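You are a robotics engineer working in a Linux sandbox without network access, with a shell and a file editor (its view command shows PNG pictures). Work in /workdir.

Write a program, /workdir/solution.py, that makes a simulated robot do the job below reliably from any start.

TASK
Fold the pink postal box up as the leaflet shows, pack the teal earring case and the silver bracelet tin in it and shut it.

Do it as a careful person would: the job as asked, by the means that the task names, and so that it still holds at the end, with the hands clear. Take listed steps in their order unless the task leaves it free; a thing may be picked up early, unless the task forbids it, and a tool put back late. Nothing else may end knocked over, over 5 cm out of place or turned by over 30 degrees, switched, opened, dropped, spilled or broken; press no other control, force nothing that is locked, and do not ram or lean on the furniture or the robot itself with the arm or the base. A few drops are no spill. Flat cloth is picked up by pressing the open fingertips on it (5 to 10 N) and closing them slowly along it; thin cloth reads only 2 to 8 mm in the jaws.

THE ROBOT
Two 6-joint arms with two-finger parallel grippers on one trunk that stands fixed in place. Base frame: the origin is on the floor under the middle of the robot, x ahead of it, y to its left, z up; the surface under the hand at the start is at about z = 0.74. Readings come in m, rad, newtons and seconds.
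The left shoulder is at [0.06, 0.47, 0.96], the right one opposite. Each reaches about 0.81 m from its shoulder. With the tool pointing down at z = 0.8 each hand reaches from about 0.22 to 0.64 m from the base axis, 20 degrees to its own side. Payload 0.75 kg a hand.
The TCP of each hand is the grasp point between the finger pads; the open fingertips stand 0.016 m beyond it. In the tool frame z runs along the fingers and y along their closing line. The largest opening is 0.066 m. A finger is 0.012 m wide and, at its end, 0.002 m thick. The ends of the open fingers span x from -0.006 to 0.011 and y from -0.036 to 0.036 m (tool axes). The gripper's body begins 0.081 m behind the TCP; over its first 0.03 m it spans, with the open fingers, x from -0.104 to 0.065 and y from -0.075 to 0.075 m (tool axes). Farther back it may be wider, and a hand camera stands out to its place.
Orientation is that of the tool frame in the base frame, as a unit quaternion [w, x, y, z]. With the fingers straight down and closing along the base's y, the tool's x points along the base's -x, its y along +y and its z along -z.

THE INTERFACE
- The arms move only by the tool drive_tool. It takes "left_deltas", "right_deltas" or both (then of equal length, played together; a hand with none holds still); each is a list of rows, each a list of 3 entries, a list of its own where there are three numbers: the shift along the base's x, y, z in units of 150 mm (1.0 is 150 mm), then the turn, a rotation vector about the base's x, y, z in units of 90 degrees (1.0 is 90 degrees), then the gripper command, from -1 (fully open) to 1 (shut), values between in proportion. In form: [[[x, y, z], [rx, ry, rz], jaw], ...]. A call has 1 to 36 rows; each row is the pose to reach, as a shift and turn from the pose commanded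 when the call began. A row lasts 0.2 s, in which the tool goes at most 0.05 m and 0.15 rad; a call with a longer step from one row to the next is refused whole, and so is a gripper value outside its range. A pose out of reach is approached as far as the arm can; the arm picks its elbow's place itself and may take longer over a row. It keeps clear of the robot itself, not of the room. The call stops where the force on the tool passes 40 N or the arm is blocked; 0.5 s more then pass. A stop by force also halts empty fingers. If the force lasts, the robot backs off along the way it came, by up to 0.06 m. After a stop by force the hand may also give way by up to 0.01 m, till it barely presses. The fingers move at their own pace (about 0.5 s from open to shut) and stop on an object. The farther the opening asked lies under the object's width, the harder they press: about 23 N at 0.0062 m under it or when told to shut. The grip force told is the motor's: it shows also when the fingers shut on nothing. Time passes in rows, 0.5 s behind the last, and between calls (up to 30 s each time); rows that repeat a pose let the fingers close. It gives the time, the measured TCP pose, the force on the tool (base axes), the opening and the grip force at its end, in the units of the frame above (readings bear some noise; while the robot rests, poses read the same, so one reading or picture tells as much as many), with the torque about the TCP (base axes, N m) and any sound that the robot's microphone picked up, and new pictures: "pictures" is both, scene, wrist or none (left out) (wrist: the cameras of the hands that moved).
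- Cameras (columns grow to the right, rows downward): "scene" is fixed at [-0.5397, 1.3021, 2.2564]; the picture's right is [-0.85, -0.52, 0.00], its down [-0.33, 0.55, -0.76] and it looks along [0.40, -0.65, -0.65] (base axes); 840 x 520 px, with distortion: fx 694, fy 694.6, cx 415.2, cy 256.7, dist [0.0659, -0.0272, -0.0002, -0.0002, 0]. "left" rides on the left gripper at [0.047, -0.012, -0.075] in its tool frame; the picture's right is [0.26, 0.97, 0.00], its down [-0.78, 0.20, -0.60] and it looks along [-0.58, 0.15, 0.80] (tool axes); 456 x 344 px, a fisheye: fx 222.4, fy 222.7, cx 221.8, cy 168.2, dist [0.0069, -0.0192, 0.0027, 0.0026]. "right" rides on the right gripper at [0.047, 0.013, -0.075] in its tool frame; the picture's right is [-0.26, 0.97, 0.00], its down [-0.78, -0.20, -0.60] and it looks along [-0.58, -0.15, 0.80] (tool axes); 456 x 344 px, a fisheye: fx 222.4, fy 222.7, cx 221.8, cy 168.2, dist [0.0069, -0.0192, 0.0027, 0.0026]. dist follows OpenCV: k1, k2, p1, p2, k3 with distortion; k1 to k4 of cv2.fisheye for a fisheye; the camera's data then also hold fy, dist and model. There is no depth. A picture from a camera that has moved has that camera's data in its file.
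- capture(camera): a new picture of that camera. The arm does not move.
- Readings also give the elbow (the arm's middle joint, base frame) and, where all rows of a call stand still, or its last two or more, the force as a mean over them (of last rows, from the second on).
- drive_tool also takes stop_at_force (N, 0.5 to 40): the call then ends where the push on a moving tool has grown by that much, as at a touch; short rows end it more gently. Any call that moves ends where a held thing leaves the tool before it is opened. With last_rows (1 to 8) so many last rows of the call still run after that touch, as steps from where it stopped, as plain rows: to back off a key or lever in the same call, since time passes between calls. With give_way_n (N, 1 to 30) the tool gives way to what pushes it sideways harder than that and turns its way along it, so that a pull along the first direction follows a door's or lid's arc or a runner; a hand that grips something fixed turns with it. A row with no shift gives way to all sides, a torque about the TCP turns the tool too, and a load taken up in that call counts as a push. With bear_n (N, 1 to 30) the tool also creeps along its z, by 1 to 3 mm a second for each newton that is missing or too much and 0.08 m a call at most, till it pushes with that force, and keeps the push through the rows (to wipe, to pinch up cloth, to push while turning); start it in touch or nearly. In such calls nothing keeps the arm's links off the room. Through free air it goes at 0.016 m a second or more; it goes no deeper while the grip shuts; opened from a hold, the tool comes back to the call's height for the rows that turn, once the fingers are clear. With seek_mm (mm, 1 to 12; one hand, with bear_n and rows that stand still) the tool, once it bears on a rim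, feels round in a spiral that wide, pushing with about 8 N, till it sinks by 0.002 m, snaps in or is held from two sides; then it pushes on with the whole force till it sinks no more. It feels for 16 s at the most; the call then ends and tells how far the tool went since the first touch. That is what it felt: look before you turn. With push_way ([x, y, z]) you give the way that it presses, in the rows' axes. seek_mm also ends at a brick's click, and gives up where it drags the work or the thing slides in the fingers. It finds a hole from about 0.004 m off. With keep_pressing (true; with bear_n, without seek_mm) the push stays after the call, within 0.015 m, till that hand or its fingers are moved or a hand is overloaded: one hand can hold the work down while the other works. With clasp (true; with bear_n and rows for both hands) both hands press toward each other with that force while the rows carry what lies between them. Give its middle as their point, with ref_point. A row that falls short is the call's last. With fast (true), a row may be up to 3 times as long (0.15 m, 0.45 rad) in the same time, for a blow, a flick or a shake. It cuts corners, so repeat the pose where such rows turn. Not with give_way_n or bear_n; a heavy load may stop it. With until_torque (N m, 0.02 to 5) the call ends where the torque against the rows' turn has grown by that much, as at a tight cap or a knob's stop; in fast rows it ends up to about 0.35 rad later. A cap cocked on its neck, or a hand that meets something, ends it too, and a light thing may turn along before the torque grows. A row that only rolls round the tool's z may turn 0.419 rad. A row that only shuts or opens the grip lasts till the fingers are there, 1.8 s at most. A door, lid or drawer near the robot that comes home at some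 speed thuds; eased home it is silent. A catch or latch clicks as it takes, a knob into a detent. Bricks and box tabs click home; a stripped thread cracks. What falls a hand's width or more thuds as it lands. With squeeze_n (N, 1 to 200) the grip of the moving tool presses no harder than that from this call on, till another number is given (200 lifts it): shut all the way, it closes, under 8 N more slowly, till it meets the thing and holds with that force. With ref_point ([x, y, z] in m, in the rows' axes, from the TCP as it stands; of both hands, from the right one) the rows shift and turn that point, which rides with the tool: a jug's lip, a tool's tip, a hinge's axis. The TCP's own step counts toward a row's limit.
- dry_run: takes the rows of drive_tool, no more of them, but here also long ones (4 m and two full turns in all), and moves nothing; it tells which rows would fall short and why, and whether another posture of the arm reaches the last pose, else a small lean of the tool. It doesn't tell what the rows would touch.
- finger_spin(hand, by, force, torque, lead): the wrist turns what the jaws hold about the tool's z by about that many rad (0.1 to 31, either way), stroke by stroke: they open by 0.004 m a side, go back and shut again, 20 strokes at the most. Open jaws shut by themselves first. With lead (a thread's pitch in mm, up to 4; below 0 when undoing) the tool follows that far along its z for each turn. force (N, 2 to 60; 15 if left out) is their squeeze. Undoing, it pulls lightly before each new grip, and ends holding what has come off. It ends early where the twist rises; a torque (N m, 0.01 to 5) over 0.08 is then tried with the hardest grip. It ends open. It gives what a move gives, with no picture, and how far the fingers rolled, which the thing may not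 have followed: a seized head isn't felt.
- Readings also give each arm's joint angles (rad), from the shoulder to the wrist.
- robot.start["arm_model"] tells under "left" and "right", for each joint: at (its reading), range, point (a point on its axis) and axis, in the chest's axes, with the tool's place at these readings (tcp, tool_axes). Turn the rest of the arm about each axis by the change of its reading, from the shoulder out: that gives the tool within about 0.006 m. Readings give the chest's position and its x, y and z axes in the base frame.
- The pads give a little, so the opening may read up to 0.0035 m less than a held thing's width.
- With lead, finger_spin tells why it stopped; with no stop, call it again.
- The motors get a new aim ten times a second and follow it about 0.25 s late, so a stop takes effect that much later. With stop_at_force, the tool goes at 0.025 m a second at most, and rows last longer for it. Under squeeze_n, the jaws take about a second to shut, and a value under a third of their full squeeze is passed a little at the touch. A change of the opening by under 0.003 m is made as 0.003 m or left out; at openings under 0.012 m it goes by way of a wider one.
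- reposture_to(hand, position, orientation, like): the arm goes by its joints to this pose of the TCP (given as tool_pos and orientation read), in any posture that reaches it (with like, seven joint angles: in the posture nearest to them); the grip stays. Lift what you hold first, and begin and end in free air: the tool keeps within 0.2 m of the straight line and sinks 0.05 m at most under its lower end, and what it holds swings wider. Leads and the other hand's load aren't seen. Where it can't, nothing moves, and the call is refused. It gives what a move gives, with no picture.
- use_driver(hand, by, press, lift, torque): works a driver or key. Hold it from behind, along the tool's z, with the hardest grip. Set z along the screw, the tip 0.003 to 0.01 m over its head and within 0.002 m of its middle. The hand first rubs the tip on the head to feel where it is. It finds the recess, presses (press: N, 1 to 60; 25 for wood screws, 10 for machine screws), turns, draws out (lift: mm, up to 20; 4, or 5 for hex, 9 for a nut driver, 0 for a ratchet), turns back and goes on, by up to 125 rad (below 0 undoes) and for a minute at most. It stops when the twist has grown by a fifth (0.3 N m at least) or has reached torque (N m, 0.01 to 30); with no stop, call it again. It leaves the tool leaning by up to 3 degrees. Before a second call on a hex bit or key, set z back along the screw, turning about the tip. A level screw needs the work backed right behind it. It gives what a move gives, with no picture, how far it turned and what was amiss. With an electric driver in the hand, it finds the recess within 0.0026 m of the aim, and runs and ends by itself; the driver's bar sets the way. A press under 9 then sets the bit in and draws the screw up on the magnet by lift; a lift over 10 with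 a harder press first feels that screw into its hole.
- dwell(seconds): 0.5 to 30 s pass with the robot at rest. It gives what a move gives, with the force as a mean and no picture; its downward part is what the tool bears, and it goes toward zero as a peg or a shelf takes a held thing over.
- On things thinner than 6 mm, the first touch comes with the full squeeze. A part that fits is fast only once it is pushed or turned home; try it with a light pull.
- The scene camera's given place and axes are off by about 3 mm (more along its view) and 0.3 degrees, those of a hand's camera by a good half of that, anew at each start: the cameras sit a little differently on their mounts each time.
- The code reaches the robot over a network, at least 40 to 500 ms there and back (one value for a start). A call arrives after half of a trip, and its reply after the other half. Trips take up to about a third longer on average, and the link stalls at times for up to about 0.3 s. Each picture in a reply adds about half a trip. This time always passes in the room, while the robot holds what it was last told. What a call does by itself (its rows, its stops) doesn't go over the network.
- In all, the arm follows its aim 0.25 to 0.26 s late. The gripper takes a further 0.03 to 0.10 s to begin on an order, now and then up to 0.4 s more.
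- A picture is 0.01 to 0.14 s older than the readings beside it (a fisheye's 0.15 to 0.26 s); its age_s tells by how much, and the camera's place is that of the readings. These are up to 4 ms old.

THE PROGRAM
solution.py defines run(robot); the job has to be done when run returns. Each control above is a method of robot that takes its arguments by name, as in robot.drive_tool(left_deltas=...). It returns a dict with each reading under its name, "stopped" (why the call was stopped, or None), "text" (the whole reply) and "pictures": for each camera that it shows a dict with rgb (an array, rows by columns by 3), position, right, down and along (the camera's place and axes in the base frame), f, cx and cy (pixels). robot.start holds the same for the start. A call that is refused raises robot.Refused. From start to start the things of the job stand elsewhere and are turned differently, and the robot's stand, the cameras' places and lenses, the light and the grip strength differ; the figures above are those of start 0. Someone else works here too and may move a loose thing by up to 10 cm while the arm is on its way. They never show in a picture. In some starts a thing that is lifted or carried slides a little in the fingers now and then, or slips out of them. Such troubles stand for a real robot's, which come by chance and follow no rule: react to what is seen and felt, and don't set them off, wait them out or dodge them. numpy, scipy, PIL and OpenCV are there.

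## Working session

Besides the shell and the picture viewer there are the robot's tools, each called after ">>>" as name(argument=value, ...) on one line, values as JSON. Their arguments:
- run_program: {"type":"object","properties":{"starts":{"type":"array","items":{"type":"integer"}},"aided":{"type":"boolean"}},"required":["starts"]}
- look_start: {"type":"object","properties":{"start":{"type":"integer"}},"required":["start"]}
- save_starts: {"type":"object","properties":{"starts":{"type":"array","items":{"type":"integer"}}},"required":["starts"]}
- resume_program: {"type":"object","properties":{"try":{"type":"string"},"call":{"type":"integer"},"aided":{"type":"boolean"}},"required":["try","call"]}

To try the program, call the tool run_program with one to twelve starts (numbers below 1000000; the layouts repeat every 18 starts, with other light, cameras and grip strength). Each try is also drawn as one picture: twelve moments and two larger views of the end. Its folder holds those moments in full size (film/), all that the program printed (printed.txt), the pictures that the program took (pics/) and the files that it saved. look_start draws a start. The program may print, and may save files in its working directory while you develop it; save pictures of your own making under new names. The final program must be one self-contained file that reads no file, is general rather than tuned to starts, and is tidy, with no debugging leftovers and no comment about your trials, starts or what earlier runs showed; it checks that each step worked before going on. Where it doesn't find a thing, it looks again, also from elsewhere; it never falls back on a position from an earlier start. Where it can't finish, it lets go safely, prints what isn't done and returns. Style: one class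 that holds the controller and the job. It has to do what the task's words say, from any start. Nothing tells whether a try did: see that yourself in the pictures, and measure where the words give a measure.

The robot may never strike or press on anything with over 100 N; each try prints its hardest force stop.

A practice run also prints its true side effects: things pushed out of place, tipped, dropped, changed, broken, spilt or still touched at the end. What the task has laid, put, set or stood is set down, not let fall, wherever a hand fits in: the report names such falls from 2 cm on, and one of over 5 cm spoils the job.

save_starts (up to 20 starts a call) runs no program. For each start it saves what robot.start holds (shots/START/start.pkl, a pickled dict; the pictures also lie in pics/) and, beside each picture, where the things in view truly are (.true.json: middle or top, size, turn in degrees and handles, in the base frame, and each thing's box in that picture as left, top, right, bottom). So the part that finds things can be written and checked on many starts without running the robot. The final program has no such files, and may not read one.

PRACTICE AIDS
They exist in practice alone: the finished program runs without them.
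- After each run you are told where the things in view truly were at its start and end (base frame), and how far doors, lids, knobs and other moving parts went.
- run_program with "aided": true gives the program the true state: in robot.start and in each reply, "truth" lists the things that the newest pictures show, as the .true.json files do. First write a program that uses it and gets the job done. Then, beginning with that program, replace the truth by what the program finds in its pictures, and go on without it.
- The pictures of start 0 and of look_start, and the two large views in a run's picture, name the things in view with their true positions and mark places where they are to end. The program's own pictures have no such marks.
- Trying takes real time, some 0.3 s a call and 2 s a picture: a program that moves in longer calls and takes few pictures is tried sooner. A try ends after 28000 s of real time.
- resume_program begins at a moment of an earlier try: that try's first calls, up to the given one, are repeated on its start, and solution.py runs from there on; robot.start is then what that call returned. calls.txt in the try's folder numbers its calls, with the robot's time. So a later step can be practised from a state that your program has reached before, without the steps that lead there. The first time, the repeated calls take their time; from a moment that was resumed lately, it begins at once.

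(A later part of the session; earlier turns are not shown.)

```bash
cd /workdir; cat src/a_head.py src/b_arm.py
```

```text
"""Fold the pink postal box, pack the earring case and the bracelet tin, and shut it.

Box frame: origin under the middle of the floor, x along the long side, y toward the lid, z up.
"""
import re
from collections import namedtuple
from functools import partial
from itertools import product

import cv2
import numpy as np
from scipy.optimize import least_squares
from scipy.spatial import ConvexHull
from scipy.spatial.transform import Rotation

MM = 1e-3
EX, EY, EZ = np.eye(3)
TABLE = .74
CARD = 2.9 * MM
LEAFLET, LEAFLET_LEAN = (.42, .297), np.radians(27)
PAD = (.1, .18, .008)
ITEM_WIDTH, ITEM_HEIGHT = .056, .018

HANDS = ('left', 'right')
OTHER = {'left': 'right', 'right': 'left'}
SIDE = {'left': -1, 'right': 1}
JOINTS = [0, 1, 3, 4, 5, 6]
UPPER, BEND, FORE, HAND = .3059, .1959, .3001, .1997
TIP, OPEN = .016, .066
STIFF = np.array([100, 265, 227, 35, 45, 20.])       # N m / rad
BAND = np.array([4.5, 13, 9.3, 3, 3, 4.5]) * 1e-3    # rad that friction lets a joint trail
PARK = np.array([.2, -.37, 1.88, 0, 1.63, .2])
CALIB_DOUBT = np.r_[[.02] * 3, [.04] * 3, .02, .02, [.002] * 3, [.005] * 3, [.0012] * 3, [.003] * 3]
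DOWN = np.diag([-1., 1, -1])

# The hand as balls: x, y, z, radius (mm, tool frame) and the finger that each rides on.
BALLS = np.array(
    [(x, s * y, z, r, s) for s in (1, -1) for x, y, z, r in (
        (4.5, 2, 10, 4), (0, 4, -3, 5), (9, 4, -3, 5), (-6, 9, -20, 8), (13, 9, -20, 8),
        (-12, 13, -38, 10), (17, 13, -38, 10), (-16, 15, -57, 12), (19, 15, -57, 12))]
    + [(x, y, -94, 21, 0) for x in (-17, 9) for y in (-56, -28, 0, 28, 56)]
    + [(53, 0, -85, 21, 0), (-85, 0, -120, 33, 0), (-48, 0, -128, 20, 0),
       (-3, 0, -132, 38, 0), (0, 0, -168, 38, 0), (0, 0, -200, 44, 0)], float) * [MM, MM, MM, MM, 1]

# Corners of a finger (tool frame, y from its pad).
FINGER = np.array([(x, y, z) for z, xs, thick in ((16, (-1, 10), 2), (-57, (-22, 24), 25), (-75, (-22, 24), 40))
                   for x in xs for y in (0, thick)]) * MM

# Panels of the blank (mm): parent, a point of the crease, the way out from it, and the outline.
PANELS = {
    'floor': (None, (0, -61.5), (0, 1), [(-86.5, -61.5), (86.5, -61.5), (86.5, 61.5), (-86.5, 61.5)]),
    'front': ('floor', (0, -61.5), (0, -1), [(86.5, -61.5), (-86.5, -61.5), (-86.5, -119.4), (86.5, -119.4)]),
    'top': ('front', (0, -119.4), (0, -1), [(83.5, -119.4), (-83.5, -119.4), (-83.5, -126.3), (83.5, -126.3)]),
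    'inner': ('top', (0, -126.3), (0, -1), [(83.5, -126.3), (-83.5, -126.3), (-82, -182.5), (82, -182.5)]),
    'back': ('floor', (0, 61.5), (0, 1), [(-86.5, 61.5), (86.5, 61.5), (86.5, 119.5), (-86.5, 119.5)]),
    'lid': ('back', (0, 119.5), (0, 1), [(-82.3, 119.5), (82.3, 119.5), (82.3, 232.8), (-82.3, 232.8)]),
    'flap': ('lid', (0, 232.8), (0, 1), [(-78, 232.8), (78, 232.8), (66, 283), (-66, 283)]),
    **{name + mark: (parent + mark * (parent == 'side'), (s * x, y), (s * u, v), [(s * a, b) for a, b in outline][::s])
       for s, mark in ((1, '+'), (-1, '-')) for name, parent, (x, y), (u, v), outline in (
           ('side', 'floor', (86.5, 0), (1, 0), [(86.5, -58.2), (144.5, -58.2), (144.5, 58.2), (86.5, 58.2)]),
           ('front ear', 'side', (116, -58.2), (0, -1), [(143, -58.2), (89, -58.2), (89, -117), (134, -117), (143, -103)]),
           ('back ear', 'side', (116, 58.2), (0, 1), [(89, 58.2), (143, 58.2), (143, 103), (134, 117), (89, 117)]),
           ('wing', 'lid', (82.3, 176.5), (1, 0),
            [(82.3, 125), (86, 126), (100, 134), (115, 151), (126, 174), (131, 195), (131, 210), (82.3, 229)]))}}
FLOOR_BACK = [(x, y, (y - 25) ** 2 / 400) for x in (-20, 0, 20) for y in (15, 25, 35)]
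WALL_TOP = [(x, -56.5, 0) for x in (-65, -45, 45, 65)]
ROLLED = dict.fromkeys(('front', 'top', 'inner', 'side+', 'side-', 'front ear+', 'front ear-'), 89.6)


Fit = namedtuple('Fit', 'box angles cameras score share count info misfits')
Task = namedtuple('Task', 'paths costs widths picks hands coupling', defaults=[HANDS, None])
Load = namedtuple('Load', 'hand name source grip')
Plan = namedtuple('Plan', 'cost hand path others')


class Stuck(Exception):
    """The job cannot go on."""


def unit(v):
    return np.asarray(v, float) / np.linalg.norm(v, axis=-1, keepdims=True)


def rot(v):
    v = np.asarray(v, float)
    return cv2.Rodrigues(v)[0] if v.ndim == 1 else Rotation.from_rotvec(v).as_matrix()


def turn(axis, degrees):
    return rot(np.multiply.outer(np.radians(degrees), axis))


def pose(p=(0, 0, 0), R=np.eye(3)):
    T = np.zeros(np.broadcast_shapes(np.shape(p)[:-1], np.shape(R)[:-2]) + (4, 4))
    T[..., :3, :3], T[..., :3, 3], T[..., 3, 3] = R, p, 1
    return T


def inv(T):
    return pose(-T[:3, :3].T @ T[:3, 3], T[:3, :3].T)


def apply(T, P):
    return np.asarray(P) @ np.swapaxes(T[..., :3, :3], -1, -2) + (T[:3, 3] if T.ndim == 2 else T[..., None, :3, 3])


def nudge(x):
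    return pose(x[:3], rot(x[3:]))


def gap(A, B):
    return np.r_[A[:3, 3] - B[:3, 3], Rotation.from_matrix(A[:3, :3] @ B[:3, :3].T).as_rotvec()]


def shifted(T, d):
    return pose(T[:3, 3] + d[:3], rot(d[3:]) @ T[:3, :3])


def raised(T, height):
    return pose(T[..., :3, 3] + EZ * height, T[..., :3, :3])


def heading(T):
    return np.arctan2(T[1, 0], T[0, 0])


def slid(T, steps=np.zeros(3)):
    """The pose laid flat on the table and moved by steps of x, y and yaw."""
    return pose(steps * [1, 1, 0] + [*T[:2, 3], TABLE], rot((steps[..., 2:] + heading(T)) * EZ))


def by_tip(P, R, y=0.):
    """Tool pose that has the lower corner of the fingertip at tool y on the point P."""
    x = (4.5 - 5.5 * np.tanh(8 * R[..., 2, 0])) * MM
    return pose(P - R[..., 0] * x[..., None] - R[..., 1] * np.asarray(y)[..., None] - R[..., 2] * TIP, R)


def crease(name):
    """Frame of a panel in the flat blank: x out from its crease, y along it."""
    _, point, out, _ = PANELS[name]
    u = np.r_[out, 0.]
    return pose(np.r_[np.array(point) * MM, CARD / 2], np.column_stack([u, np.cross(EZ, u), EZ]))


NAMES = list(PANELS)
CREASES = {name: crease(name) for name in PANELS}
OUTLINES = {name: apply(inv(CREASES[name]), np.c_[np.array(p[3]) * MM, np.zeros(len(p[3]))])[:, :2]
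            for name, p in PANELS.items()}
LINKS = {name: inv(CREASES[p[0]]) @ CREASES[name] for name, p in PANELS.items() if p[0]}


def panel_frames(angles):
    """Frames of all panels in the box frame, for fold angles in degrees."""
    frames = {'floor': CREASES['floor']}
    for name, link in LINKS.items():
        frames[name] = frames[PANELS[name][0]] @ link @ pose(R=rot(-EY * np.radians(angles.get(name, 0))))
    return frames


def box_distance(P, low, high):
    """Signed distance from points to a block that is square to the axes."""
    d = np.maximum(low - P, P - high)
    return np.sqrt((np.maximum(d, 0) ** 2).sum(-1)) + np.minimum(d.max(-1), 0)


def hand_balls(T, width):
    return apply(T, BALLS[:, :3] + np.multiply.outer(np.asarray(width) / 2, BALLS[:, 4:] * EY))


def card_clearance(P, r, angles):
    """Least distance of balls (box frame) from the table and the panels that stand up."""
    d = P[..., 2] - CARD
    for name, frame in panel_frames(angles).items():
        if frame[2, 2] < .999 or frame[2, 3] > CARD:
            low, high = np.r_[OUTLINES[name].min(0), -CARD / 2], np.r_[OUTLINES[name].max(0), CARD / 2]
            d = np.minimum(d, box_distance(apply(inv(frame), P), low, high))
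    return (d - r).min(-1)


def apart(A, ra, B, rb):
    """Least distances between each of the sets of balls A and each of B."""
    flat, ra, out = np.float32(B).reshape(-1, 3), np.float32(ra)[:, None], []
    for a in np.float32(A):
        d2 = (a * a).sum(1)[:, None] + (flat * flat).sum(1) - 2 * a @ flat.T
        out.append(((np.sqrt(np.maximum(d2, 0)) - ra).min(0).reshape(len(B), -1) - rb).min(1))
    return np.array(out)


class Stroke:
    """The family of hand poses that work across one crease; 'pick' narrows it down to one."""

    def __init__(self, frame, stations, ramps, leans=range(-45, 46, 15)):
        self.frame, self.pick, self.offset, self.ramp, self.width = frame, slice(None), np.zeros(2), 0., OPEN / MM
        self.grid = np.array(list(product(stations, ramps, leans, (1, -1))), float)
        station, ramp, lean, _ = self.grid.T
        self.costs = ((ramp - ramps[0]) / 12) ** 2 + (lean / 45) ** 2 + ((station - np.mean(stations)) / 80) ** 2

    @property
    def y(self):
        return self.grid[self.pick, 3] * self.width * MM / 2

    def at(self, out, up, ramp=None, width=None, push=(0, 0), finger=1, station=0., depth=0.):
        """Way with the tip of the outer (1) or inner (-1) finger at a place, in mm from the crease."""
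        (place, own, lean, flip), width = self.grid[self.pick].T, self.width if width is None else width
        R = turn(EY, own + (self.ramp if ramp is None else ramp)) @ turn(EZ, -90 * flip) @ DOWN @ turn(EY, -lean * flip)
        P = np.stack(np.broadcast_arrays(out + self.offset[0], place + station, up + self.offset[1]), -1) + depth * R[..., 2]
        T = self.frame @ by_tip(P * MM, R, finger * flip * width * MM / 2)
        return T, width * MM, self.frame[:3, :3] @ (push[0], 0, push[1])

    def arc(self, angle, radius, inward=0., along=0., lower=0.):
        """Way on a circle round the crease, with a push toward the crease and along the circle."""
        c, s = np.cos(np.radians(angle)), np.sin(np.radians(angle))
        return self.at(radius * c, radius * s - lower, push=(-inward * c - along * s, -inward * s + along * c))


class BoxPacker:
    def __init__(self, robot):
        self.robot, self.now = robot, robot.start
        chest, model = np.array(self.now['chest position']), robot.start['arm_model']
        self.shoulder = {h: chest + model[h]['point'][1] for h in HANDS}
        self.limits = np.array(model['right']['range'])[JOINTS]
        self.mount = {h: inv(self.reading(h)) @ camera_pose(self.now['pictures'][h]) for h in HANDS}
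        self.cmd = {h: self.reading(h) for h in HANDS}       # pose last sent to the robot
        self.aim = {h: self.joints(h) for h in HANDS}        # joint angles that it was meant to give
        self.width = {h: OPEN for h in HANDS}
        self.push = {h: np.zeros(3) for h in HANDS}
        self.bias = {h: np.zeros(6) for h in HANDS}
        self.lag = {h: np.zeros(6) for h in HANDS}
        self.calib = {h: np.zeros(20) for h in HANDS}        # joint offsets, sag, arm's foot, camera's seat
        self.held = {h: False for h in HANDS}                # whether a hand holds the box down
        self.load, self.clicks = None, 0
        self.sightings, self.lens, self.blocks, self.desk, self.pad = [], {}, {}, None, None
        self.items, self.packed = {}, {}                     # poses in the base frame; in the box frame once packed
        self.box, self.angles = None, {name: 0. for name in LINKS}
        self.loose = {}                                      # creases worked since they were seen: least and most angle
        self.former = dict(self.angles)                      # the angles before the step in hand
        self.locked = {}                                     # creases that the tabs hold, and their angles
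        self.peaks = {}                                      # how far creases were bent over

    # ---------------------------------------------------------------- kinematics

    def call(self, name, **args):
        try:
            reply = getattr(self.robot, name)(**args)
        except self.robot.Refused as refusal:
            raise Stuck(f'refused: {refusal}') from None
        if 'left_tool_pos' in reply:
            self.now = reply
        self.clicks += sum(line.count('click') for line in reply['text'].splitlines() if 'heard' in line)
        return reply

    def reading(self, h):
        q = self.now[h + '_orientation']
        return pose(self.now[h + '_tool_pos'], Rotation.from_quat([*q[1:], q[0]]).as_matrix())

    def joints(self, h):
        return np.array(self.now[h + '_joint angles'])[JOINTS]

    def fk(self, h, q):
        s = SIDE[h]
        Rz = rot(EZ * s * q[0])
        a, b = q[1] + BEND, q[1] + q[2]
        wrist = Rz @ [UPPER * np.sin(a) + FORE * np.sin(b), 0, UPPER * np.cos(a) + FORE * np.cos(b)]
        R = Rz @ rot(EY * b) @ rot(EZ * s * q[3]) @ rot(EY * q[4]) @ rot(EZ * s * q[5])
        return pose(self.shoulder[h] + wrist + HAND * R[:, 2], R)

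    def ik(self, h, T):
        """Joint angles for an array of poses; the elbow stops at straight where they are too far."""
        w = T[..., :3, 3] - HAND * T[..., :3, 2] - self.shoulder[h]
        c = np.clip(((w * w).sum(-1) - UPPER ** 2 - FORE ** 2) / (2 * UPPER * FORE), -1, 1)
        elbow = np.arccos(c)
        a = np.arctan2(np.hypot(w[..., 0], w[..., 1]), w[..., 2]) - np.arctan2(FORE * np.sin(elbow), UPPER + FORE * c)
        yaw = np.arctan2(w[..., 1], w[..., 0])
        cy, sy, cb, sb = np.cos(yaw), np.sin(yaw), np.cos(a + elbow), np.sin(a + elbow)
        forearm = np.stack([cy * cb, sy * cb, -sb, -sy, cy, 0 * cy, cy * sb, sy * sb, cb], -1)
        W = forearm.reshape(yaw.shape + (3, 3)) @ T[..., :3, :3]
        s = SIDE[h]
        return np.stack([s * yaw, a - BEND, elbow + BEND, s * np.arctan2(W[..., 1, 2], W[..., 0, 2]),
                         np.arccos(np.clip(W[..., 2, 2], -1, 1)), s * np.arctan2(W[..., 2, 1], -W[..., 2, 0])], -1)

    def jacobian(self, h, q):
        """Motion of the fingertips per joint, a row each."""
        tip = apply(self.fk(h, q), EZ * TIP)
        return np.array([apply(self.fk(h, q + 1e-4 * e), EZ * TIP) - tip for e in np.eye(6)]) / 1e-4

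    def true_pose(self, h, q, c=None):
        c = self.calib[h] if c is None else c
        reach = UPPER * np.sin(q[1] + BEND) + FORE * np.sin(q[1] + q[2])
        sag = np.array([0, c[6] * (reach - .5), c[7] * (np.sin(q[1] + q[2]) - .8), 0, 0, 0])
        S = pose(self.shoulder[h])
        return S @ nudge(c[8:14]) @ inv(S) @ self.fk(h, q + c[:6] + sag)

    def tool(self, h):
        """Where the tool truly is now."""
        q = self.joints(h)
        return shifted(self.true_pose(h, q), gap(self.reading(h), self.fk(h, q)))

    def solve(self, h, T):
        """Joint readings at which the tool truly is at T."""
        q = self.ik(h, T)
        for _ in range(2):
            q = self.ik(h, shifted(T, gap(self.fk(h, q), self.true_pose(h, q))))
        return q

    @staticmethod
    def sag(q):
        """The command beyond q that bears the arm's weight."""
        b = q[1] + q[2]
        hand = np.sin(b) * np.cos(q[4]) + np.cos(b) * np.sin(q[4]) * np.cos(q[3])
        shoulder = .042 * UPPER * np.sin(q[1] + BEND) + .0135 * np.sin(b) + .004 * hand
        return -np.array([0, shoulder, .0095 * np.sin(b) + .002 * hand, 0, .004 * hand, 0])

    # ---------------------------------------------------------------- motion

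    def rows_for(self, h, steps):
        """Commands that lead through steps of (joints, opening, push) in spite of sag and friction."""
        rows, last = [], self.cmd[h]
        for i, (q, width, push) in enumerate(steps):
            step = q - self.aim[h]
            share = np.clip(np.abs(step) / .002, 0, 1)
            self.lag[h] = self.lag[h] * (1 - share) + share * np.sign(step) * BAND
            resting = i == len(steps) - 1 and i > 1 and steps[i - 2][0] is q
            load = self.jacobian(h, q) @ push / STIFF if push.any() else 0
            T = self.fk(h, q + self.lag[h] * (not resting) + self.sag(q) + self.bias[h] + load)
            d = gap(T, last)
            n = int(max(np.linalg.norm(d[:3]) / .049, np.linalg.norm(d[3:]) / .147)) + 1
            rows += [(shifted(last, d * j / n), width) for j in range(1, n + 1)]
            last, self.aim[h], self.push[h] = T, q, push
        return rows

    def send(self, tracks, **options):
        """One call that plays rows of (commanded pose, opening)."""
        for h, rows in tracks.items():
            deltas = [(gap(T, self.cmd[h]), width) for T, width in rows]
            options[h + '_deltas'] = [[(d[:3] / .15).tolist(), (d[3:] / (np.pi / 2)).tolist(),
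                                       float(np.clip(1 - 2 * width / OPEN, -1, 1))] for d, width in deltas]
            self.cmd[h], self.width[h] = rows[-1]
        reply = self.call('drive_tool', **options)
        if reply['stopped']:
            self.cmd = {h: self.reading(h) for h in HANDS}
        return reply

    def play(self, tracks, **options):
        """Drive one or both arms through their steps."""
        tracks = {h: self.rows_for(h, steps) for h, steps in tracks.items()}
        while True:
            n = min(36, max(map(len, tracks.values())))
            before, last = dict(self.cmd), all(len(rows) <= n for rows in tracks.values())
            reply = self.send({h: (rows + rows[-1:] * n)[:n] for h, rows in tracks.items()}, **(options if last else {}))
            stopped = reply['stopped'] or ''
            if 'left the tool' in stopped and not self.load:
                row = int(re.search(r'row (\d+)', stopped)[1])
                self.command({**before, **{h: rows[min(row, len(rows)) - 1][0] for h, rows in tracks.items()}})
                tracks = {h: rows[row:] or rows[-1:] for h, rows in tracks.items()}
            elif stopped or 'short' in reply['text']:
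                raise Stuck(stopped or 'the arm fell short')
            elif last:
                return reply
            else:
                tracks = {h: rows[n:] or rows[-1:] for h, rows in tracks.items()}

    def line(self, h, ways, speed):
        """Steps along straight lines through ways of (true pose, opening, push)."""
        steps, last = [], (self.true_pose(h, self.aim[h]), self.width[h], self.push[h])
        for T, width, push in ways:
            d = gap(T, last[0])
            n = int(max(np.linalg.norm(d[:3]) / (speed * .2), np.linalg.norm(d[3:]) / min(.12, speed * 2),
                        abs(width - last[1]) / (speed * .4))) + 1
            for t in np.arange(1, n + 1) / n:
                steps.append((self.solve(h, shifted(last[0], d * t)), last[1] + t * (width - last[1]),
                              last[2] + t * (push - last[2])))
            last = T, width, push
        return steps

    def follow(self, h, ways, speed=.08, rest=2, **options):
        steps = self.line(h, ways, speed)
        return self.play({h: steps + steps[-1:] * rest}, **options)

    def move(self, h, T, speed=.08, width=None, push=(0, 0, 0), **options):
        return self.follow(h, [(T, self.width[h] if width is None else width, np.array(push, float))], speed, **options)

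    def swing(self, h, postures, width=None):
        """Steps through postures by the joints."""
        qs = [self.aim[h]]
        for q in postures:
            q0 = qs[-1]
            n = int((np.abs(q - q0) / [.12, .12, .12, .14, .14, .2]).max()) + 2
            qs += [q0 + (q - q0) * (1 - np.cos(np.pi * i / n)) / 2 for i in range(1, n + 1)]
        steps = [(q, self.width[h] if width is None else width, np.zeros(3)) for q in qs[1:]]
        return steps + steps[-1:] * 2

    def command(self, poses):
        """Go to commanded poses by the robot's own means, which makes those commands known; a stop voids both hands'."""
        self.cmd.update(poses)
        for _ in range(4):
            replies = [self.call('reposture_to', hand=h, position=T[:3, 3].tolist(), like=np.insert(self.ik(h, T), 2, 0).tolist(),
                                 orientation=np.roll(Rotation.from_matrix(T[:3, :3]).as_quat(), 1).tolist()) for h, T in poses.items()]
            if not any(reply['stopped'] for reply in replies):
                return
            poses = self.cmd
        raise Stuck('the arms keep stopping')

    def sync(self, postures):
        for h, q in postures.items():
            self.aim[h], self.lag[h], self.bias[h], self.push[h] = q, np.zeros(6), np.zeros(6), np.zeros(3)
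        self.command({h: self.fk(h, q + self.sag(q)) for h, q in postures.items()})

    def settle(self, h, tol=1 * MM, tries=2):
        """In free air: correct what the arm is still off its aim."""
        q = self.aim[h]
        for _ in range(tries):
            if np.linalg.norm(gap(self.fk(h, q), self.reading(h))[:3]) < tol:
                break
            at = self.ik(h, self.reading(h))
            self.bias[h] = np.clip(self.bias[h] + (q - at) * np.abs(self.lag[h] / BAND), -.02, .02)
            self.aim[h] = at
            self.play({h: [(q, self.width[h], np.zeros(3))] * 3})
        if np.linalg.norm(gap(self.fk(h, q), self.reading(h))[:3]) > 8 * MM:
            raise Stuck('the hand does not get to its place')
```

```bash
cd /workdir; cat src/c_plan.py; 
```

```text
    # ---------------------------------------------------------------- planning

    def balls(self, h, T, width):
        """Middles and radii of the balls that stand for hand and forearm at an array of poses."""
        hand, q = hand_balls(T, width), self.ik(h, T)
        yaw, a = SIDE[h] * q[..., 0], q[..., 1] + BEND
        elbow = self.shoulder[h] + UPPER * np.stack([np.cos(yaw) * np.sin(a), np.sin(yaw) * np.sin(a), np.cos(a)], -1)
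        wrist = hand[..., -1:, :]
        forearm = wrist + np.array([[.18], [.36], [.55]]) * (elbow[..., None, :] - wrist)
        return np.concatenate([hand, forearm], -2), np.r_[BALLS[:, 3], .04, .04, .04]

    def room_clearance(self, P, r):
        """Least distance of the balls from the robot's platform and the things that stand about."""
        d = box_distance(P, np.array([-1, -.62, .785]), np.array([.18, .62, .835])) - .012
        for T, low, high in self.blocks.values():
            d = np.minimum(d, box_distance(apply(inv(T), P), low, high))
        return (d - r).min(-1)

    def off_desk(self, P):
        """How far points lie outside the part of the desk that things were seen to stand on."""
        return np.maximum(0, (P[..., :2] @ self.desk[:, :2].T + self.desk[:, 2]).max(-1))

    def posture_cost(self, q):
        """Zero for easy postures; grows toward full stretch, a straight wrist and the joints' ends."""
        room = (np.minimum(q - self.limits[:, 0], self.limits[:, 1] - q) * [1, 2.5, 1, 1, 1, 1]).min(-1)
        return (np.maximum(0, .95 - q[..., 2]) / .3) ** 4 + (np.maximum(0, .7 - q[..., 4]) / .2) ** 4 \
            + (np.maximum(0, .35 - room) / .15) ** 4

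    def task(self, paths, costs, widths, states, touching):
        """Of N paths of K poses (box frame), those that keep clear of the card in its K states.
        Balls nearer to the tip than 'touching' may meet it."""
        far, picks = BALLS[:, 2] < TIP - touching, np.arange(len(paths))
        P, card = hand_balls(paths, widths)[..., far, :], np.ones(len(paths))
        for k, state in enumerate(states):
            card = np.minimum(card, card_clearance(P[picks, k % len(widths)], BALLS[far, 3], {**self.angles, **state}))
            total = costs[picks] + (np.maximum(0, .006 - card) / .005) ** 2
            picks, card, total = (a[total < total.min() + 6] for a in (picks, card, total))
        return Task(paths[picks], total, widths, picks)

    def holds(self, spots, states=({},), height=CARD):
        """Ways to press the shut fingers down on the card at spots (x, y in mm, cost)."""
        grid = np.array(list(product(range(len(spots)), (10, 22, 34, 44, 54), range(0, 360, 20), range(0, 360, 45))))
        spot = np.array(spots, float)[grid[:, 0]]
        R = turn(EZ, grid[:, 2]) @ turn(-EY, grid[:, 1]) @ DOWN @ turn(EZ, grid[:, 3])
        T = by_tip(np.c_[spot[:, :2] * MM, np.full(len(spot), height)], R)
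        return self.task(T[:, None], spot[:, 2] + (grid[:, 1] / 55) ** 2, np.zeros(1), states, .012)

    def stretch(self, h, box, task):
        q = self.ik(h, box @ task.paths)
        return task.costs + self.posture_cost(q).max(1) + 100 * (np.abs(np.diff(q, axis=1)) > 2).any((1, 2))

    def ranked(self, h, box, task):
        """The task's paths that suit hand h, best first, and their costs."""
        cost = self.stretch(h, box, task)
        i = np.argsort(cost)[:900]
        room = self.room_clearance(*self.balls(h, box @ task.paths[i], task.widths)).min(1)
        cost = cost[i] + (np.maximum(0, .02 - room) / .01) ** 2
        return i[np.argsort(cost)], np.sort(cost)

    def crowding(self, h, T, widths, g, U, width):
        """Cost of hand h's N paths against hand g's M poses."""
        (A, ra), (B, rb) = self.balls(h, T, widths), self.balls(g, U, width)
        return (np.maximum(0, .035 - apart(A.reshape(len(A), -1, 3), np.tile(ra, A.shape[1]), B, rb)) / .01) ** 2

    def choose(self, box, task, *partners):
        """The best hand and path for a task, with the other hand's paths for its parts in it."""
        plans = []
        for h in task.hands:
            (top, cost), g, others = (a[:40] for a in self.ranked(h, box, task)), OTHER[h], []
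            for partner in partners if cost[0] < 20 else ():
                fair, other = (np.r_[a[:40], a[40:700:6]] for a in self.ranked(g, box, partner))
                total = other + (0 if partner.coupling is None else partner.coupling[top][:, fair]) \
                    + self.crowding(h, box @ task.paths[top], task.widths, g, box @ partner.paths[fair, -1], partner.widths[-1])
                cost, others = cost + total.min(1), others + [fair[total.argmin(1)]]
            i = cost.argmin()
            plans.append(Plan(cost[i], h, top[i], [picks[i] for picks in others]))
        return min(plans)

    def places(self, partners):
        """Where the box can be slid to, as steps (x, y, yaw), and what it costs to do the task there."""
        turns = np.radians(np.arange(-72, 73, 12)) if self.handles() else [0.]
        steps = np.array(list(product(np.arange(-.18, .19, .02), np.arange(-.3, .31, .03), turns)))
        rim = np.concatenate([apply(f, o) for f, o in zip(panel_frames(self.angles).values(), FINE_OUTLINES)])[::2]
        borne = np.array([[0, 0, 0], [0, .06, 0]] + [apply(t.paths[0, 0], EZ * TIP) for t in partners[:1]])
        cost = 1.5 + np.hypot(*steps[:, :2].T) / .2 + np.abs(steps[:, 2]) / 1.2
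        cost += (self.off_desk(apply(slid(self.box, steps), borne)) / np.where(borne[:, 2] < .01, .012, 1)).max(1) ** 2
        steps, cost = steps[cost < 6], cost[cost < 6]
        least = min(.015, self.room_clearance(apply(self.box, rim), 0) - .002)
        for share in (1, .7, .4, .15):
            clear = self.room_clearance(apply(slid(self.box, steps * share), rim), 0) > (.015 if share == 1 else least)
            steps, cost = steps[clear], cost[clear]
        return steps, cost

    def better_place(self, limit, task, partners):
        """A step of the box after which the task costs less than the limit, the step counted."""
        steps, way = self.places(partners)
        boxes, best = slid(self.box, steps), None
        few = [Task(t.paths[i], t.costs[i], t.widths, i) for t in (task, *partners)
               for i in [np.arange(len(t.costs))[::len(t.costs) // (250 // len(t.widths)) + 1]]]
        guess = np.array([min(sum(self.stretch(g, box, t).min() for g, t in zip((h, OTHER[h], OTHER[h]), few))
                              for h in task.hands) for box in boxes])
        excess = np.zeros(len(steps))
        for _ in range(min(20, len(steps))):
            i = np.argmin(guess + way + excess)
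            if guess[i] + way[i] + excess[i] > limit + .5:
                break
            cost = self.choose(boxes[i], task, *partners).cost
            if cost + way[i] < limit and self.choose(self.box, self.carrying(steps[i])).cost < 6:
                limit, best = cost + way[i], steps[i]
            excess = np.maximum(excess, min(cost - guess[i], 6) * np.exp(-(((steps - steps[i]) / [.05, .07, .3]) ** 2).sum(1)))
            excess[i] = np.inf
        return best

    def arrange(self, task, *partners):
        """Plan a task; first slide the box to where the hands get at it well."""
        plan = self.choose(self.box, task, *partners)
        for _ in range(4):
            step = self.better_place(min(plan.cost, 14), task, partners) if plan.cost > max(3, 1 + 2 * len(partners)) else None
            if step is None:
                break
            self.slide(step)
            plan = self.choose(self.box, task, *partners)
        self.note('plan', plan)
        if plan.cost > 12:
            raise Stuck('no way for the hands to get at the box')
        return plan

    def route(self, h, goal, width=None):
        """Steps through free air to a posture, round the box and the other arm."""
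        here, widest, g = self.aim[h], max(self.width[h], width or 0), OTHER[h]
        B, rb = self.balls(g, self.true_pose(g, self.aim[g])[None], self.width[g])

        def drawn(q, up, back):
            A = self.fk(h, q)
            return self.ik(h, pose(A[:3, 3] + EZ * up + back * unit((self.shoulder[h] - A[:3, 3]) * [1, 1, 0]), A[:3, :3]))

        best = (np.inf,)
        for extra, via in enumerate([[]] + [[drawn(here, *d), drawn(goal, *d)] for d in ((.05, .03), (.1, .12), (.16, .05))]
                                    + [[drawn(here, .1, .03), PARK, drawn(goal, .1, .03)]]):
            steps = self.swing(h, via + [goal], width)
            qs = np.array([step[0] for step in steps])
            P, r = self.balls(h, np.array([self.true_pose(h, q) for q in qs]), widest)
            d = np.array([self.room_clearance(P, r), card_clearance(apply(inv(self.box), P), r, self.angles) - .03 * bool(self.load),
                          apart(P, r, B, rb)[:, 0] - .01])
            lack = np.minimum(np.minimum(d[:, 0], d[:, -1]), .025) - d.min(1)
            cost = .2 * extra + (max(0, lack.max()) / .008) ** 2 + 10 * (qs[:, 4].min() < .35)
            if cost < best[0]:
                best = cost, steps
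            if best[0] < .2 * extra + .2:
                break
        self.note('route', best[0])
        return best[1]

    def travel(self, h, T, width=None, **options):
        self.let_go(h)
        g = OTHER[h]
        if not self.push[g].any() and self.crowding(h, raised(T, np.array([[0], [-.07]]))[None], self.width[h], g, self.tool(g)[None], self.width[g])[0, 0] > .3:
            self.park(g)
        return self.play({h: self.route(h, self.solve(h, T), width)}, **options)

    def park(self, h):
        self.let_go(h)
        if np.abs(self.aim[h] - PARK).max() > .1:
            self.play({h: self.route(h, PARK)})

    def let_go(self, h):
        if self.held[h]:
            self.held[h] = False
            T = self.true_pose(h, self.aim[h])
            self.follow(h, [(raised(T, up), 0., np.zeros(3)) for up in (.002, .012, .08)], rest=0)

    def hold(self, h, U, force):
        """Press the box on the table with the shut fingers, at a pose in the box frame."""
        self.travel(h, raised(self.box @ U, .08), 0., pictures='wrist')
        self.look(h)
        T = self.box @ U
        self.move(h, raised(T, .008))
        self.settle(h, 2 * MM)
        self.follow(h, [(T, 0., np.zeros(3))] * 2 + [(T, 0., -force * EZ)], .03, 3)
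        self.held[h] = True
```

```bash
cd /workdir; cat src/d_fold.py; 
```

```text
    # ---------------------------------------------------------------- folding

    def run_stroke(self, h, ways, speed=.06, rest=2):
        """Follow ways of (pose, opening, push) that are given in the box frame."""
        return self.follow(h, [(self.box @ T, width, self.box[:3, :3] @ push) for T, width, push in ways], speed, rest)

    def run_strokes(self, ways):
        """Both hands go to a way each, in step."""
        self.play({h: [(self.solve(h, self.box @ T), width, self.box[:3, :3] @ push)] * 2 for h, (T, width, push) in ways.items()})

    def stroke_task(self, stroke, ways, states, touching):
        return self.task(np.stack([way[0] for way in ways], 1), stroke.costs, np.array([way[1] for way in ways]), states, touching)

    def begin(self, stroke, marks, states, touching, spots, force=22, askew=0., later=()):
        """Plan a stroke, hold the box down with one hand, and bring the other over the first mark.
        The plan leaves room for the holding hand's later tasks."""
        task, holds = self.stroke_task(stroke, [mark() for mark in marks], states, touching), self.holds(spots, states)
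        along = apply(inv(stroke.frame) @ holds.paths[:, 0], EZ * TIP)[:, 0, 1] / MM
        coupling = askew * (np.float32(along - stroke.grid[task.picks, :1]) / 35) ** 2
        plan = self.arrange(task, holds._replace(coupling=coupling), *later)
        h, stroke.pick = plan.hand, task.picks[plan.path]
        self.note('stroke', stroke.grid[stroke.pick], holds.paths[plan.others[0], 0])
        self.hold(OTHER[h], holds.paths[plan.others[0], 0], force)
        T, width, _ = marks[0]()
        self.travel(h, self.box @ raised(T, .07), width, pictures='wrist')
        self.look(h)
        return h

    def peak(self, name, angle, goal, first):
        """How far to bend a crease over: a second time by as much more as it sprang back too far."""
        return self.peaks[name] + np.clip((goal - angle) / .65, 0, 18) if name in self.peaks else first

    def bent(self, *names):
        return sum(self.angles[name] for name in names)

    def handles(self):
        """The walls that the box can be taken by."""
        return ['front'] if self.locked else [name for name in ('side+', 'side-') if self.angles[name] > 70]

    def carrying(self, step):
        """Ways to slide the box by a step: by a wall that stands or, while it is flat, under a fingertip."""
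        strokes = {wall: Stroke(CREASES[wall], (-30, 0, 30), (0, 10, -10)) for wall in self.handles()}
        ways = [stroke.at(-3.4 if wall == 'front' else 35 / np.tan(np.radians(self.angles[wall])), 42, finger=0, depth=16)[0]
                for wall, stroke in strokes.items()]
        grips = self.task(np.concatenate(ways)[:, None], np.concatenate([stroke.costs for stroke in strokes.values()]),
                          np.array([.04]), [{}], .06) if ways else self.holds([(0, 30, 0)])
        moves = inv(slid(self.box)) @ slid(self.box, np.outer(np.linspace(0, 1, 5), step))
        return grips._replace(paths=moves @ grips.paths, widths=np.resize(grips.widths, 5))

    def slide(self, step):
        task = self.carrying(step)
        plan = self.choose(self.box, task)
        h, path = plan.hand, task.paths[plan.path]
        self.note('slide', plan, step)
        self.park(OTHER[h])
        if self.handles():
            self.travel(h, self.box @ raised(path[0], .06), .04, pictures='wrist')
            self.look(h)
            self.move(h, self.box @ path[0])
            self.settle(h, 2 * MM)
            self.move(h, self.box @ path[0], .1, 0., rest=4)
            path = raised(self.box @ path, .002)
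            self.follow(h, [(T, 0., np.zeros(3)) for T in path], .07)
            self.box = slid(self.box, step)
            self.follow(h, [(T, .04, np.zeros(3)) for T in (path[-1], path[-1], raised(path[-1], .07))], .1)
        else:
            self.hold(h, path[0], 10)
            self.follow(h, [(T, 0., -10 * EZ) for T in self.box @ path], .05)
            self.box = slid(self.box, step)
        self.inspect(.012)

    def tip(self, h, stroke):
        """Where the working fingertip is, in mm out from the stroke's crease and up."""
        T = inv(self.box @ stroke.frame) @ self.tool(h)
        return (T[:3, 3] - by_tip(np.zeros(3), T[:3, :3], stroke.y)[:3, 3])[::2] / MM

    def lift_edge(self, h, stroke, edge, peak, room, force):
        """Set a fingertip down beside the edge of flat card, push on that edge and take it up by friction."""
        stroke.offset = np.zeros(2)
        self.run_stroke(h, [stroke.at(edge + room, 8)])
        self.settle(h)
        self.run_stroke(h, [stroke.at(edge + room, -1.5), stroke.at(edge + room, -1.5, push=(0, -4))], .02, 3)
        stroke.offset[1] = np.clip(self.tip(h, stroke)[1] + 1.5, -2.5, 2.5)
        self.run_stroke(h, [stroke.at(edge, -1.5, push=(-force, -2))], .01, 3)
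        stroke.offset[0] = np.clip(self.tip(h, stroke)[0] + 1 - edge, -4, 4)
        self.note('edge', stroke.offset.round(1), force)
        self.run_stroke(h, [stroke.arc(a, edge, force + a / 30, min(a / 6, 2.2), 1.5) for a in np.linspace(0, peak, 16)], .04, 0)
        self.show('lift', h, stroke.y)
        self.run_stroke(h, [stroke.arc(peak, edge + 20), stroke.arc(20, edge + 24)])

    def prise(self, h, stroke, names, length, peak):
        """Lift flat card till it stays up far enough for a finger to get under it."""
        for room, force, more in ((5, 9, 0), (8, 12, 3), (5, 7, 6), (7, 10, 10)):
            if self.bent(*names) < 12:
                self.loose.update({name: (0, 60 / len(names)) for name in names})
                self.angles.update({name: peak / 3 / len(names) for name in names})
                self.lift_edge(h, stroke, length, peak + more, room, force)
                self.look(h)
        if self.bent(*names) < 12:
            raise Stuck('the card does not come up')

    def fold_flap(self, name, stations, spots, goal, first):
        """Fold a flap over so far that it springs back to the goal."""
        length, start = OUTLINES[name][:, 0].max() / MM, self.angles[name]
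        stroke, peak = Stroke(CREASES[name], stations, (10, 17, 3)), self.peak(name, start, goal, first)
        angles = np.maximum([0, 45, 90, (90 + peak) / 2, peak], start - 22)
        h = self.begin(stroke, [lambda a=a: stroke.arc(a, length - 12 * (a > angles[0])) for a in angles],
                       [{name: max(a, start)} for a in angles], .08, spots, 26, len(stations) > 1)
        self.prise(h, stroke, [name], length, 75)
        low = max(self.angles[name] - 22, 3)
        self.loose.update({name: (0, 110)}, **{ear: (-45, 0) for ear in LINKS if PANELS[ear][0] == name and 'ear' in ear})
        self.run_stroke(h, [stroke.arc(low, length + 12)])
        self.run_stroke(h, [stroke.arc(low, length - 4), stroke.arc(low + 9, length - 13), stroke.arc(low + 27, length - 16)], .04, 0)
        over, lead = [stroke.arc(a, length - 12) for a in np.linspace(max(50, low + 30), peak, 8)], 0
        self.run_stroke(h, over, .08, 6)
        for _ in range(4):
            out, up = self.tip(h, stroke) - stroke.offset
            reached = np.degrees(np.arctan2(up, out)) % 360 + 1.5
            self.note('reached', round(reached), round(lead))
            self.show('over', h, stroke.y)
            if reached > peak - 1.5 or lead == 14:
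                break
            lead = min(lead + .7 * (peak - reached), 14)
            self.run_stroke(h, [stroke.arc(peak + lead, length - 12)], .08, 6)
        self.peaks[name], self.angles[name] = reached, goal
        self.run_stroke(h, [stroke.arc(peak + lead, length - 12)] * 8 + over[::-1] + [stroke.arc(50, length + 20), stroke.arc(70, length + 60)], .12, 0)

    def fold_ear(self, name, goal, first):
        """Grip an ear from above and turn it about its crease till it lies on its side wall."""
        wall = PANELS[name][0]
        stroke = Stroke(panel_frames({**self.angles, name: 0})[name], (0,), (0,), (-24, -16, -8, 0, 8, 16))
        up = np.sign(stroke.frame[2, 1])

        def grip(angle, width=0., height=0., side=self.angles[wall]):
            _, _, lean, flip = stroke.grid[stroke.pick].T
            R = turn(EZ, up * lean) @ turn(EX, 90 * up) @ turn(EZ, 90 + 90 * flip)
            T = pose(np.array([40, up * (8 + height), 0]) * MM - R @ np.array([4.5 * MM, 0, TIP]), R)
            return panel_frames({wall: side, name: angle})[name] @ T, width * MM, np.zeros(3)

        start = self.angles[name]
        peak = self.peak(name, start, goal, first)
        marks = np.linspace(start, peak, 6)
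        h = self.begin(stroke, [lambda a=a: grip(a, 36 * (a == start)) for a in marks], [{name: a} for a in marks], .06,
                       [(x, y, 0) for x in (-50, -25, 0, 25, 50) for y in (-30, 0, 30)], 16)
        self.loose[name] = (start, 110)
        self.run_stroke(h, [grip(start, 36, 30), grip(start, 36)], .1)
        self.settle(h, 2 * MM)
        self.run_stroke(h, [grip(start)], .1, 4)
        self.show('grip', h)
        over = [grip(a, side=min(self.angles[wall], 88)) for a in np.linspace(start, peak, 12)]
        self.run_stroke(h, over[:7], .1, 0)
        for _ in range(2):
            self.run_stroke(h, over[7:], .1, 10)
            self.show('over', h)
            self.run_stroke(h, over[:6:-1], .1, 0)
        self.peaks[name], self.angles[name] = peak, goal
        self.run_stroke(h, [grip(goal + 4, side=93)], .1)
        self.run_stroke(h, [grip(goal + 4, 20, up, 91) for up in (0, 60)], .1, 0)

    def lift_inner(self):
        """Lift the inner wall's edge off the table; it bends at the two creases of the wall's top."""
        stroke = Stroke(CREASES['top'] @ pose(3.5 * MM * EX), (-8, 0, 8), (10, 17, 3))
        h = self.begin(stroke, [lambda a=a: stroke.arc(a, 59.6) for a in (0, 60)], [{}, {'top': 60}], .08, FLOOR_BACK, 26, 1)
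        self.prise(h, stroke, ['top', 'inner'], 59.6, 60)

    def roll_front(self):
        """Push the front wall upright, roll the inner wall over the ears and pinch it to the slots."""
        stroke = Stroke(CREASES['front'], (-30, -15, 0, 15, 30), (0,))

        def behind(angle, radius, ramp, width):
            """Way with the inner fingertip on a circle round the front wall's crease."""
            return stroke.at(radius * np.cos(np.radians(angle)), radius * np.sin(np.radians(angle)), ramp, width, finger=-1)

        if self.bent('front', 'top', 'inner') < 85:
            bent = self.bent('top', 'inner')
            low, reach = max(self.angles['front'] + bent / 2 - 9, 1), 120 * np.cos(np.radians(bent + 15) / 2) - 13
            lead = [partial(behind, *p) for p in ((low, reach + 30, 40, 0), (low, reach + 11, 40, 0), (low + 8, reach + 4, 40, 0))]
            lead += [partial(behind, a, reach, 44, np.clip(a - 30, 0, 54)) for a in np.linspace(low + 20, 100, 7)]
            lead += [partial(stroke.at, -29, 90, 42, 54, finger=-1)]
            states, marks = [{}, {'front': 50}, {'front': 90}], lead[:1] + lead[5::4]
        else:
            lead = [partial(stroke.at, *p) for p in ((115, 30, 45, 56), (52, 29, 45, 58), (42, 31, 45, 52), (33, 36, 45, 46), (18, 45, 42, 48))]
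            states, marks = [{}, {'front': 55}, {'front': 60}], lead[:1] + lead[1::2]
        roll = [partial(stroke.at, *p) for p in ((2, 47, 35, 54), (2, 48, 35, 39), (2, 52, 38, 26), (2, 43, 36, 25, (0, -6)),
                                                 (2, 35, 35, 25, (0, -8)), (2, 24, 18, 28), (2, 8, 0, 28))]
        states += [{'front': 90, 'top': top, 'inner': inner} for top, inner in ((25, 45), (45, 45), (90, 45), (90, 70))]
        presses = self.holds(WALL_TOP, [ROLLED], .062)
        h = self.begin(stroke, marks + roll[::2], states, .085, FLOOR_BACK, later=[presses])
        self.loose.update(front=(0, 90), inner=(10, 90), top=(10, 90))
        self.run_stroke(h, [lead[0]()])
        self.settle(h, 2 * MM)
        for way in lead[1:] + roll:
            self.run_stroke(h, [way()], .05, 1)
            self.show('roll', h, stroke.y)
        self.lock_tabs(h, stroke, presses)

    def pinch_front(self):
        """Take up an inner wall that stays rolled in but is not locked."""
        stroke, presses = Stroke(CREASES['front'], (-30, -15, 0, 15, 30), (0,)), self.holds(WALL_TOP, [ROLLED], .062)
        marks = [partial(stroke.at, 14, up, 0, 40) for up in (45, 10)]
        h = self.begin(stroke, marks, [{}, {}], .085, FLOOR_BACK, later=[presses])
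        self.run_stroke(h, [mark() for mark in marks])
        self.lock_tabs(h, stroke, presses)

    def lock_tabs(self, h, stroke, presses):
        """Hand h pinches the inner wall lightly to the front wall; the other presses on their top till both tabs click."""
        g = OTHER[h]
        self.loose = {}
        self.angles.update(ROLLED)
        for width in (7, 0, 0):
            if self.now[h + '_grip_width'] > .0105:
                self.run_stroke(h, [stroke.at(2, 8, 0, 24), stroke.at(-3.4, 15, 0, width, (0, 3))], .03, 4)
                self.show('pinch', h)
        self.run_stroke(h, [stroke.at(-3.4, 14, 0, 8)], .03, 3)
        self.show('pinch', h)
        if self.clicks < 2 and self.now[h + '_grip_width'] < .012:
            here = Task((inv(self.box) @ self.tool(h))[None, None], np.zeros(1), np.full(1, .01), None, [h])
            plan = self.choose(self.box, here, presses)
            U = presses.paths[plan.others[0], 0]
            self.note('stroke', [plan.cost], U)
            self.let_go(g)
            self.push[h] = -EZ / 2
            self.travel(g, raised(self.box @ U, .06), 0., pictures='wrist')
            self.look(g)
            for shift in (0, 2, -2):
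                if self.clicks < 2:
                    self.bear_down(g, self.box @ pose(shift * MM * EY) @ U)
            self.move(g, raised(self.box @ U, .08))
        if self.clicks > 1:
            self.locked = ROLLED
        else:
            self.loose.update(front=(40, 90), inner=(10, 90), top=(10, 90))
        self.run_stroke(h, [stroke.at(*p) for p in ((4, 16, 0, 28), (4, 32, 2, 52), (6, 46, 19, 60), (30, 50, 40, 66), (70, 60, 40, 66), (90, 110, 30, 66))], .07, 0)

    def bear_down(self, h, T):
        """Press harder and harder, till the tabs click, the finger slips off or the force nears the arm's limit."""
        self.move(h, raised(T, .008))
        self.settle(h)
        for force in range(6, 41, 5):
            self.move(h, T, .02, push=-force * EZ)
            self.show('pinch', h)
            if self.clicks > 1 or np.linalg.norm(self.now[h + '_contact_force']) > 30 or self.tool(h)[2, 3] < T[2, 3] - .007:
                break
        self.follow(h, [(raised(T, up), 0., np.zeros(3)) for up in (.002, .012)], .05)

    def raise_back(self):
        """Grip the lid's flap and pull the back wall upright by it."""
        stroke = Stroke(CREASES['back'], (-20, 0, 20), (0,), (-25, -12, 0, 12, 25))
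        flap = self.angles['flap']

        def grip(back, width=0., up=0.):
            a, bent = np.radians(back), flap + 15 - back / 2
            return stroke.at(171.3 * np.cos(a), 171.3 * np.sin(a), 90 - back - bent, width, finger=0, depth=-16 - up)

        marks = (0, 30, 55, 78)
        h = self.begin(stroke, [lambda a=a: grip(a, 50 * (a == 0)) for a in marks], [{'back': a} for a in marks], .08,
                       [(x, y, 0) for x in (-30, 0, 30) for y in (-10, 10)], 16)
        self.loose.update(back=(0, 50), lid=(0, 20), flap=(30, 70))
        self.run_stroke(h, [grip(0, 50, 45), grip(0, 50)], .1)
        self.settle(h, 2 * MM)
        self.run_stroke(h, [grip(0)], .1, 4)
        self.run_stroke(h, [grip(a) for a in np.linspace(0, 80, 12)], .08, 8)
        self.show('up', h)
        self.run_stroke(h, [grip(a) for a in np.linspace(70, 38, 4)], .08, 0)
        self.run_stroke(h, [grip(38, 30), grip(38, 30, 60)], .1, 0)
        self.angles['back'] = 28.
```

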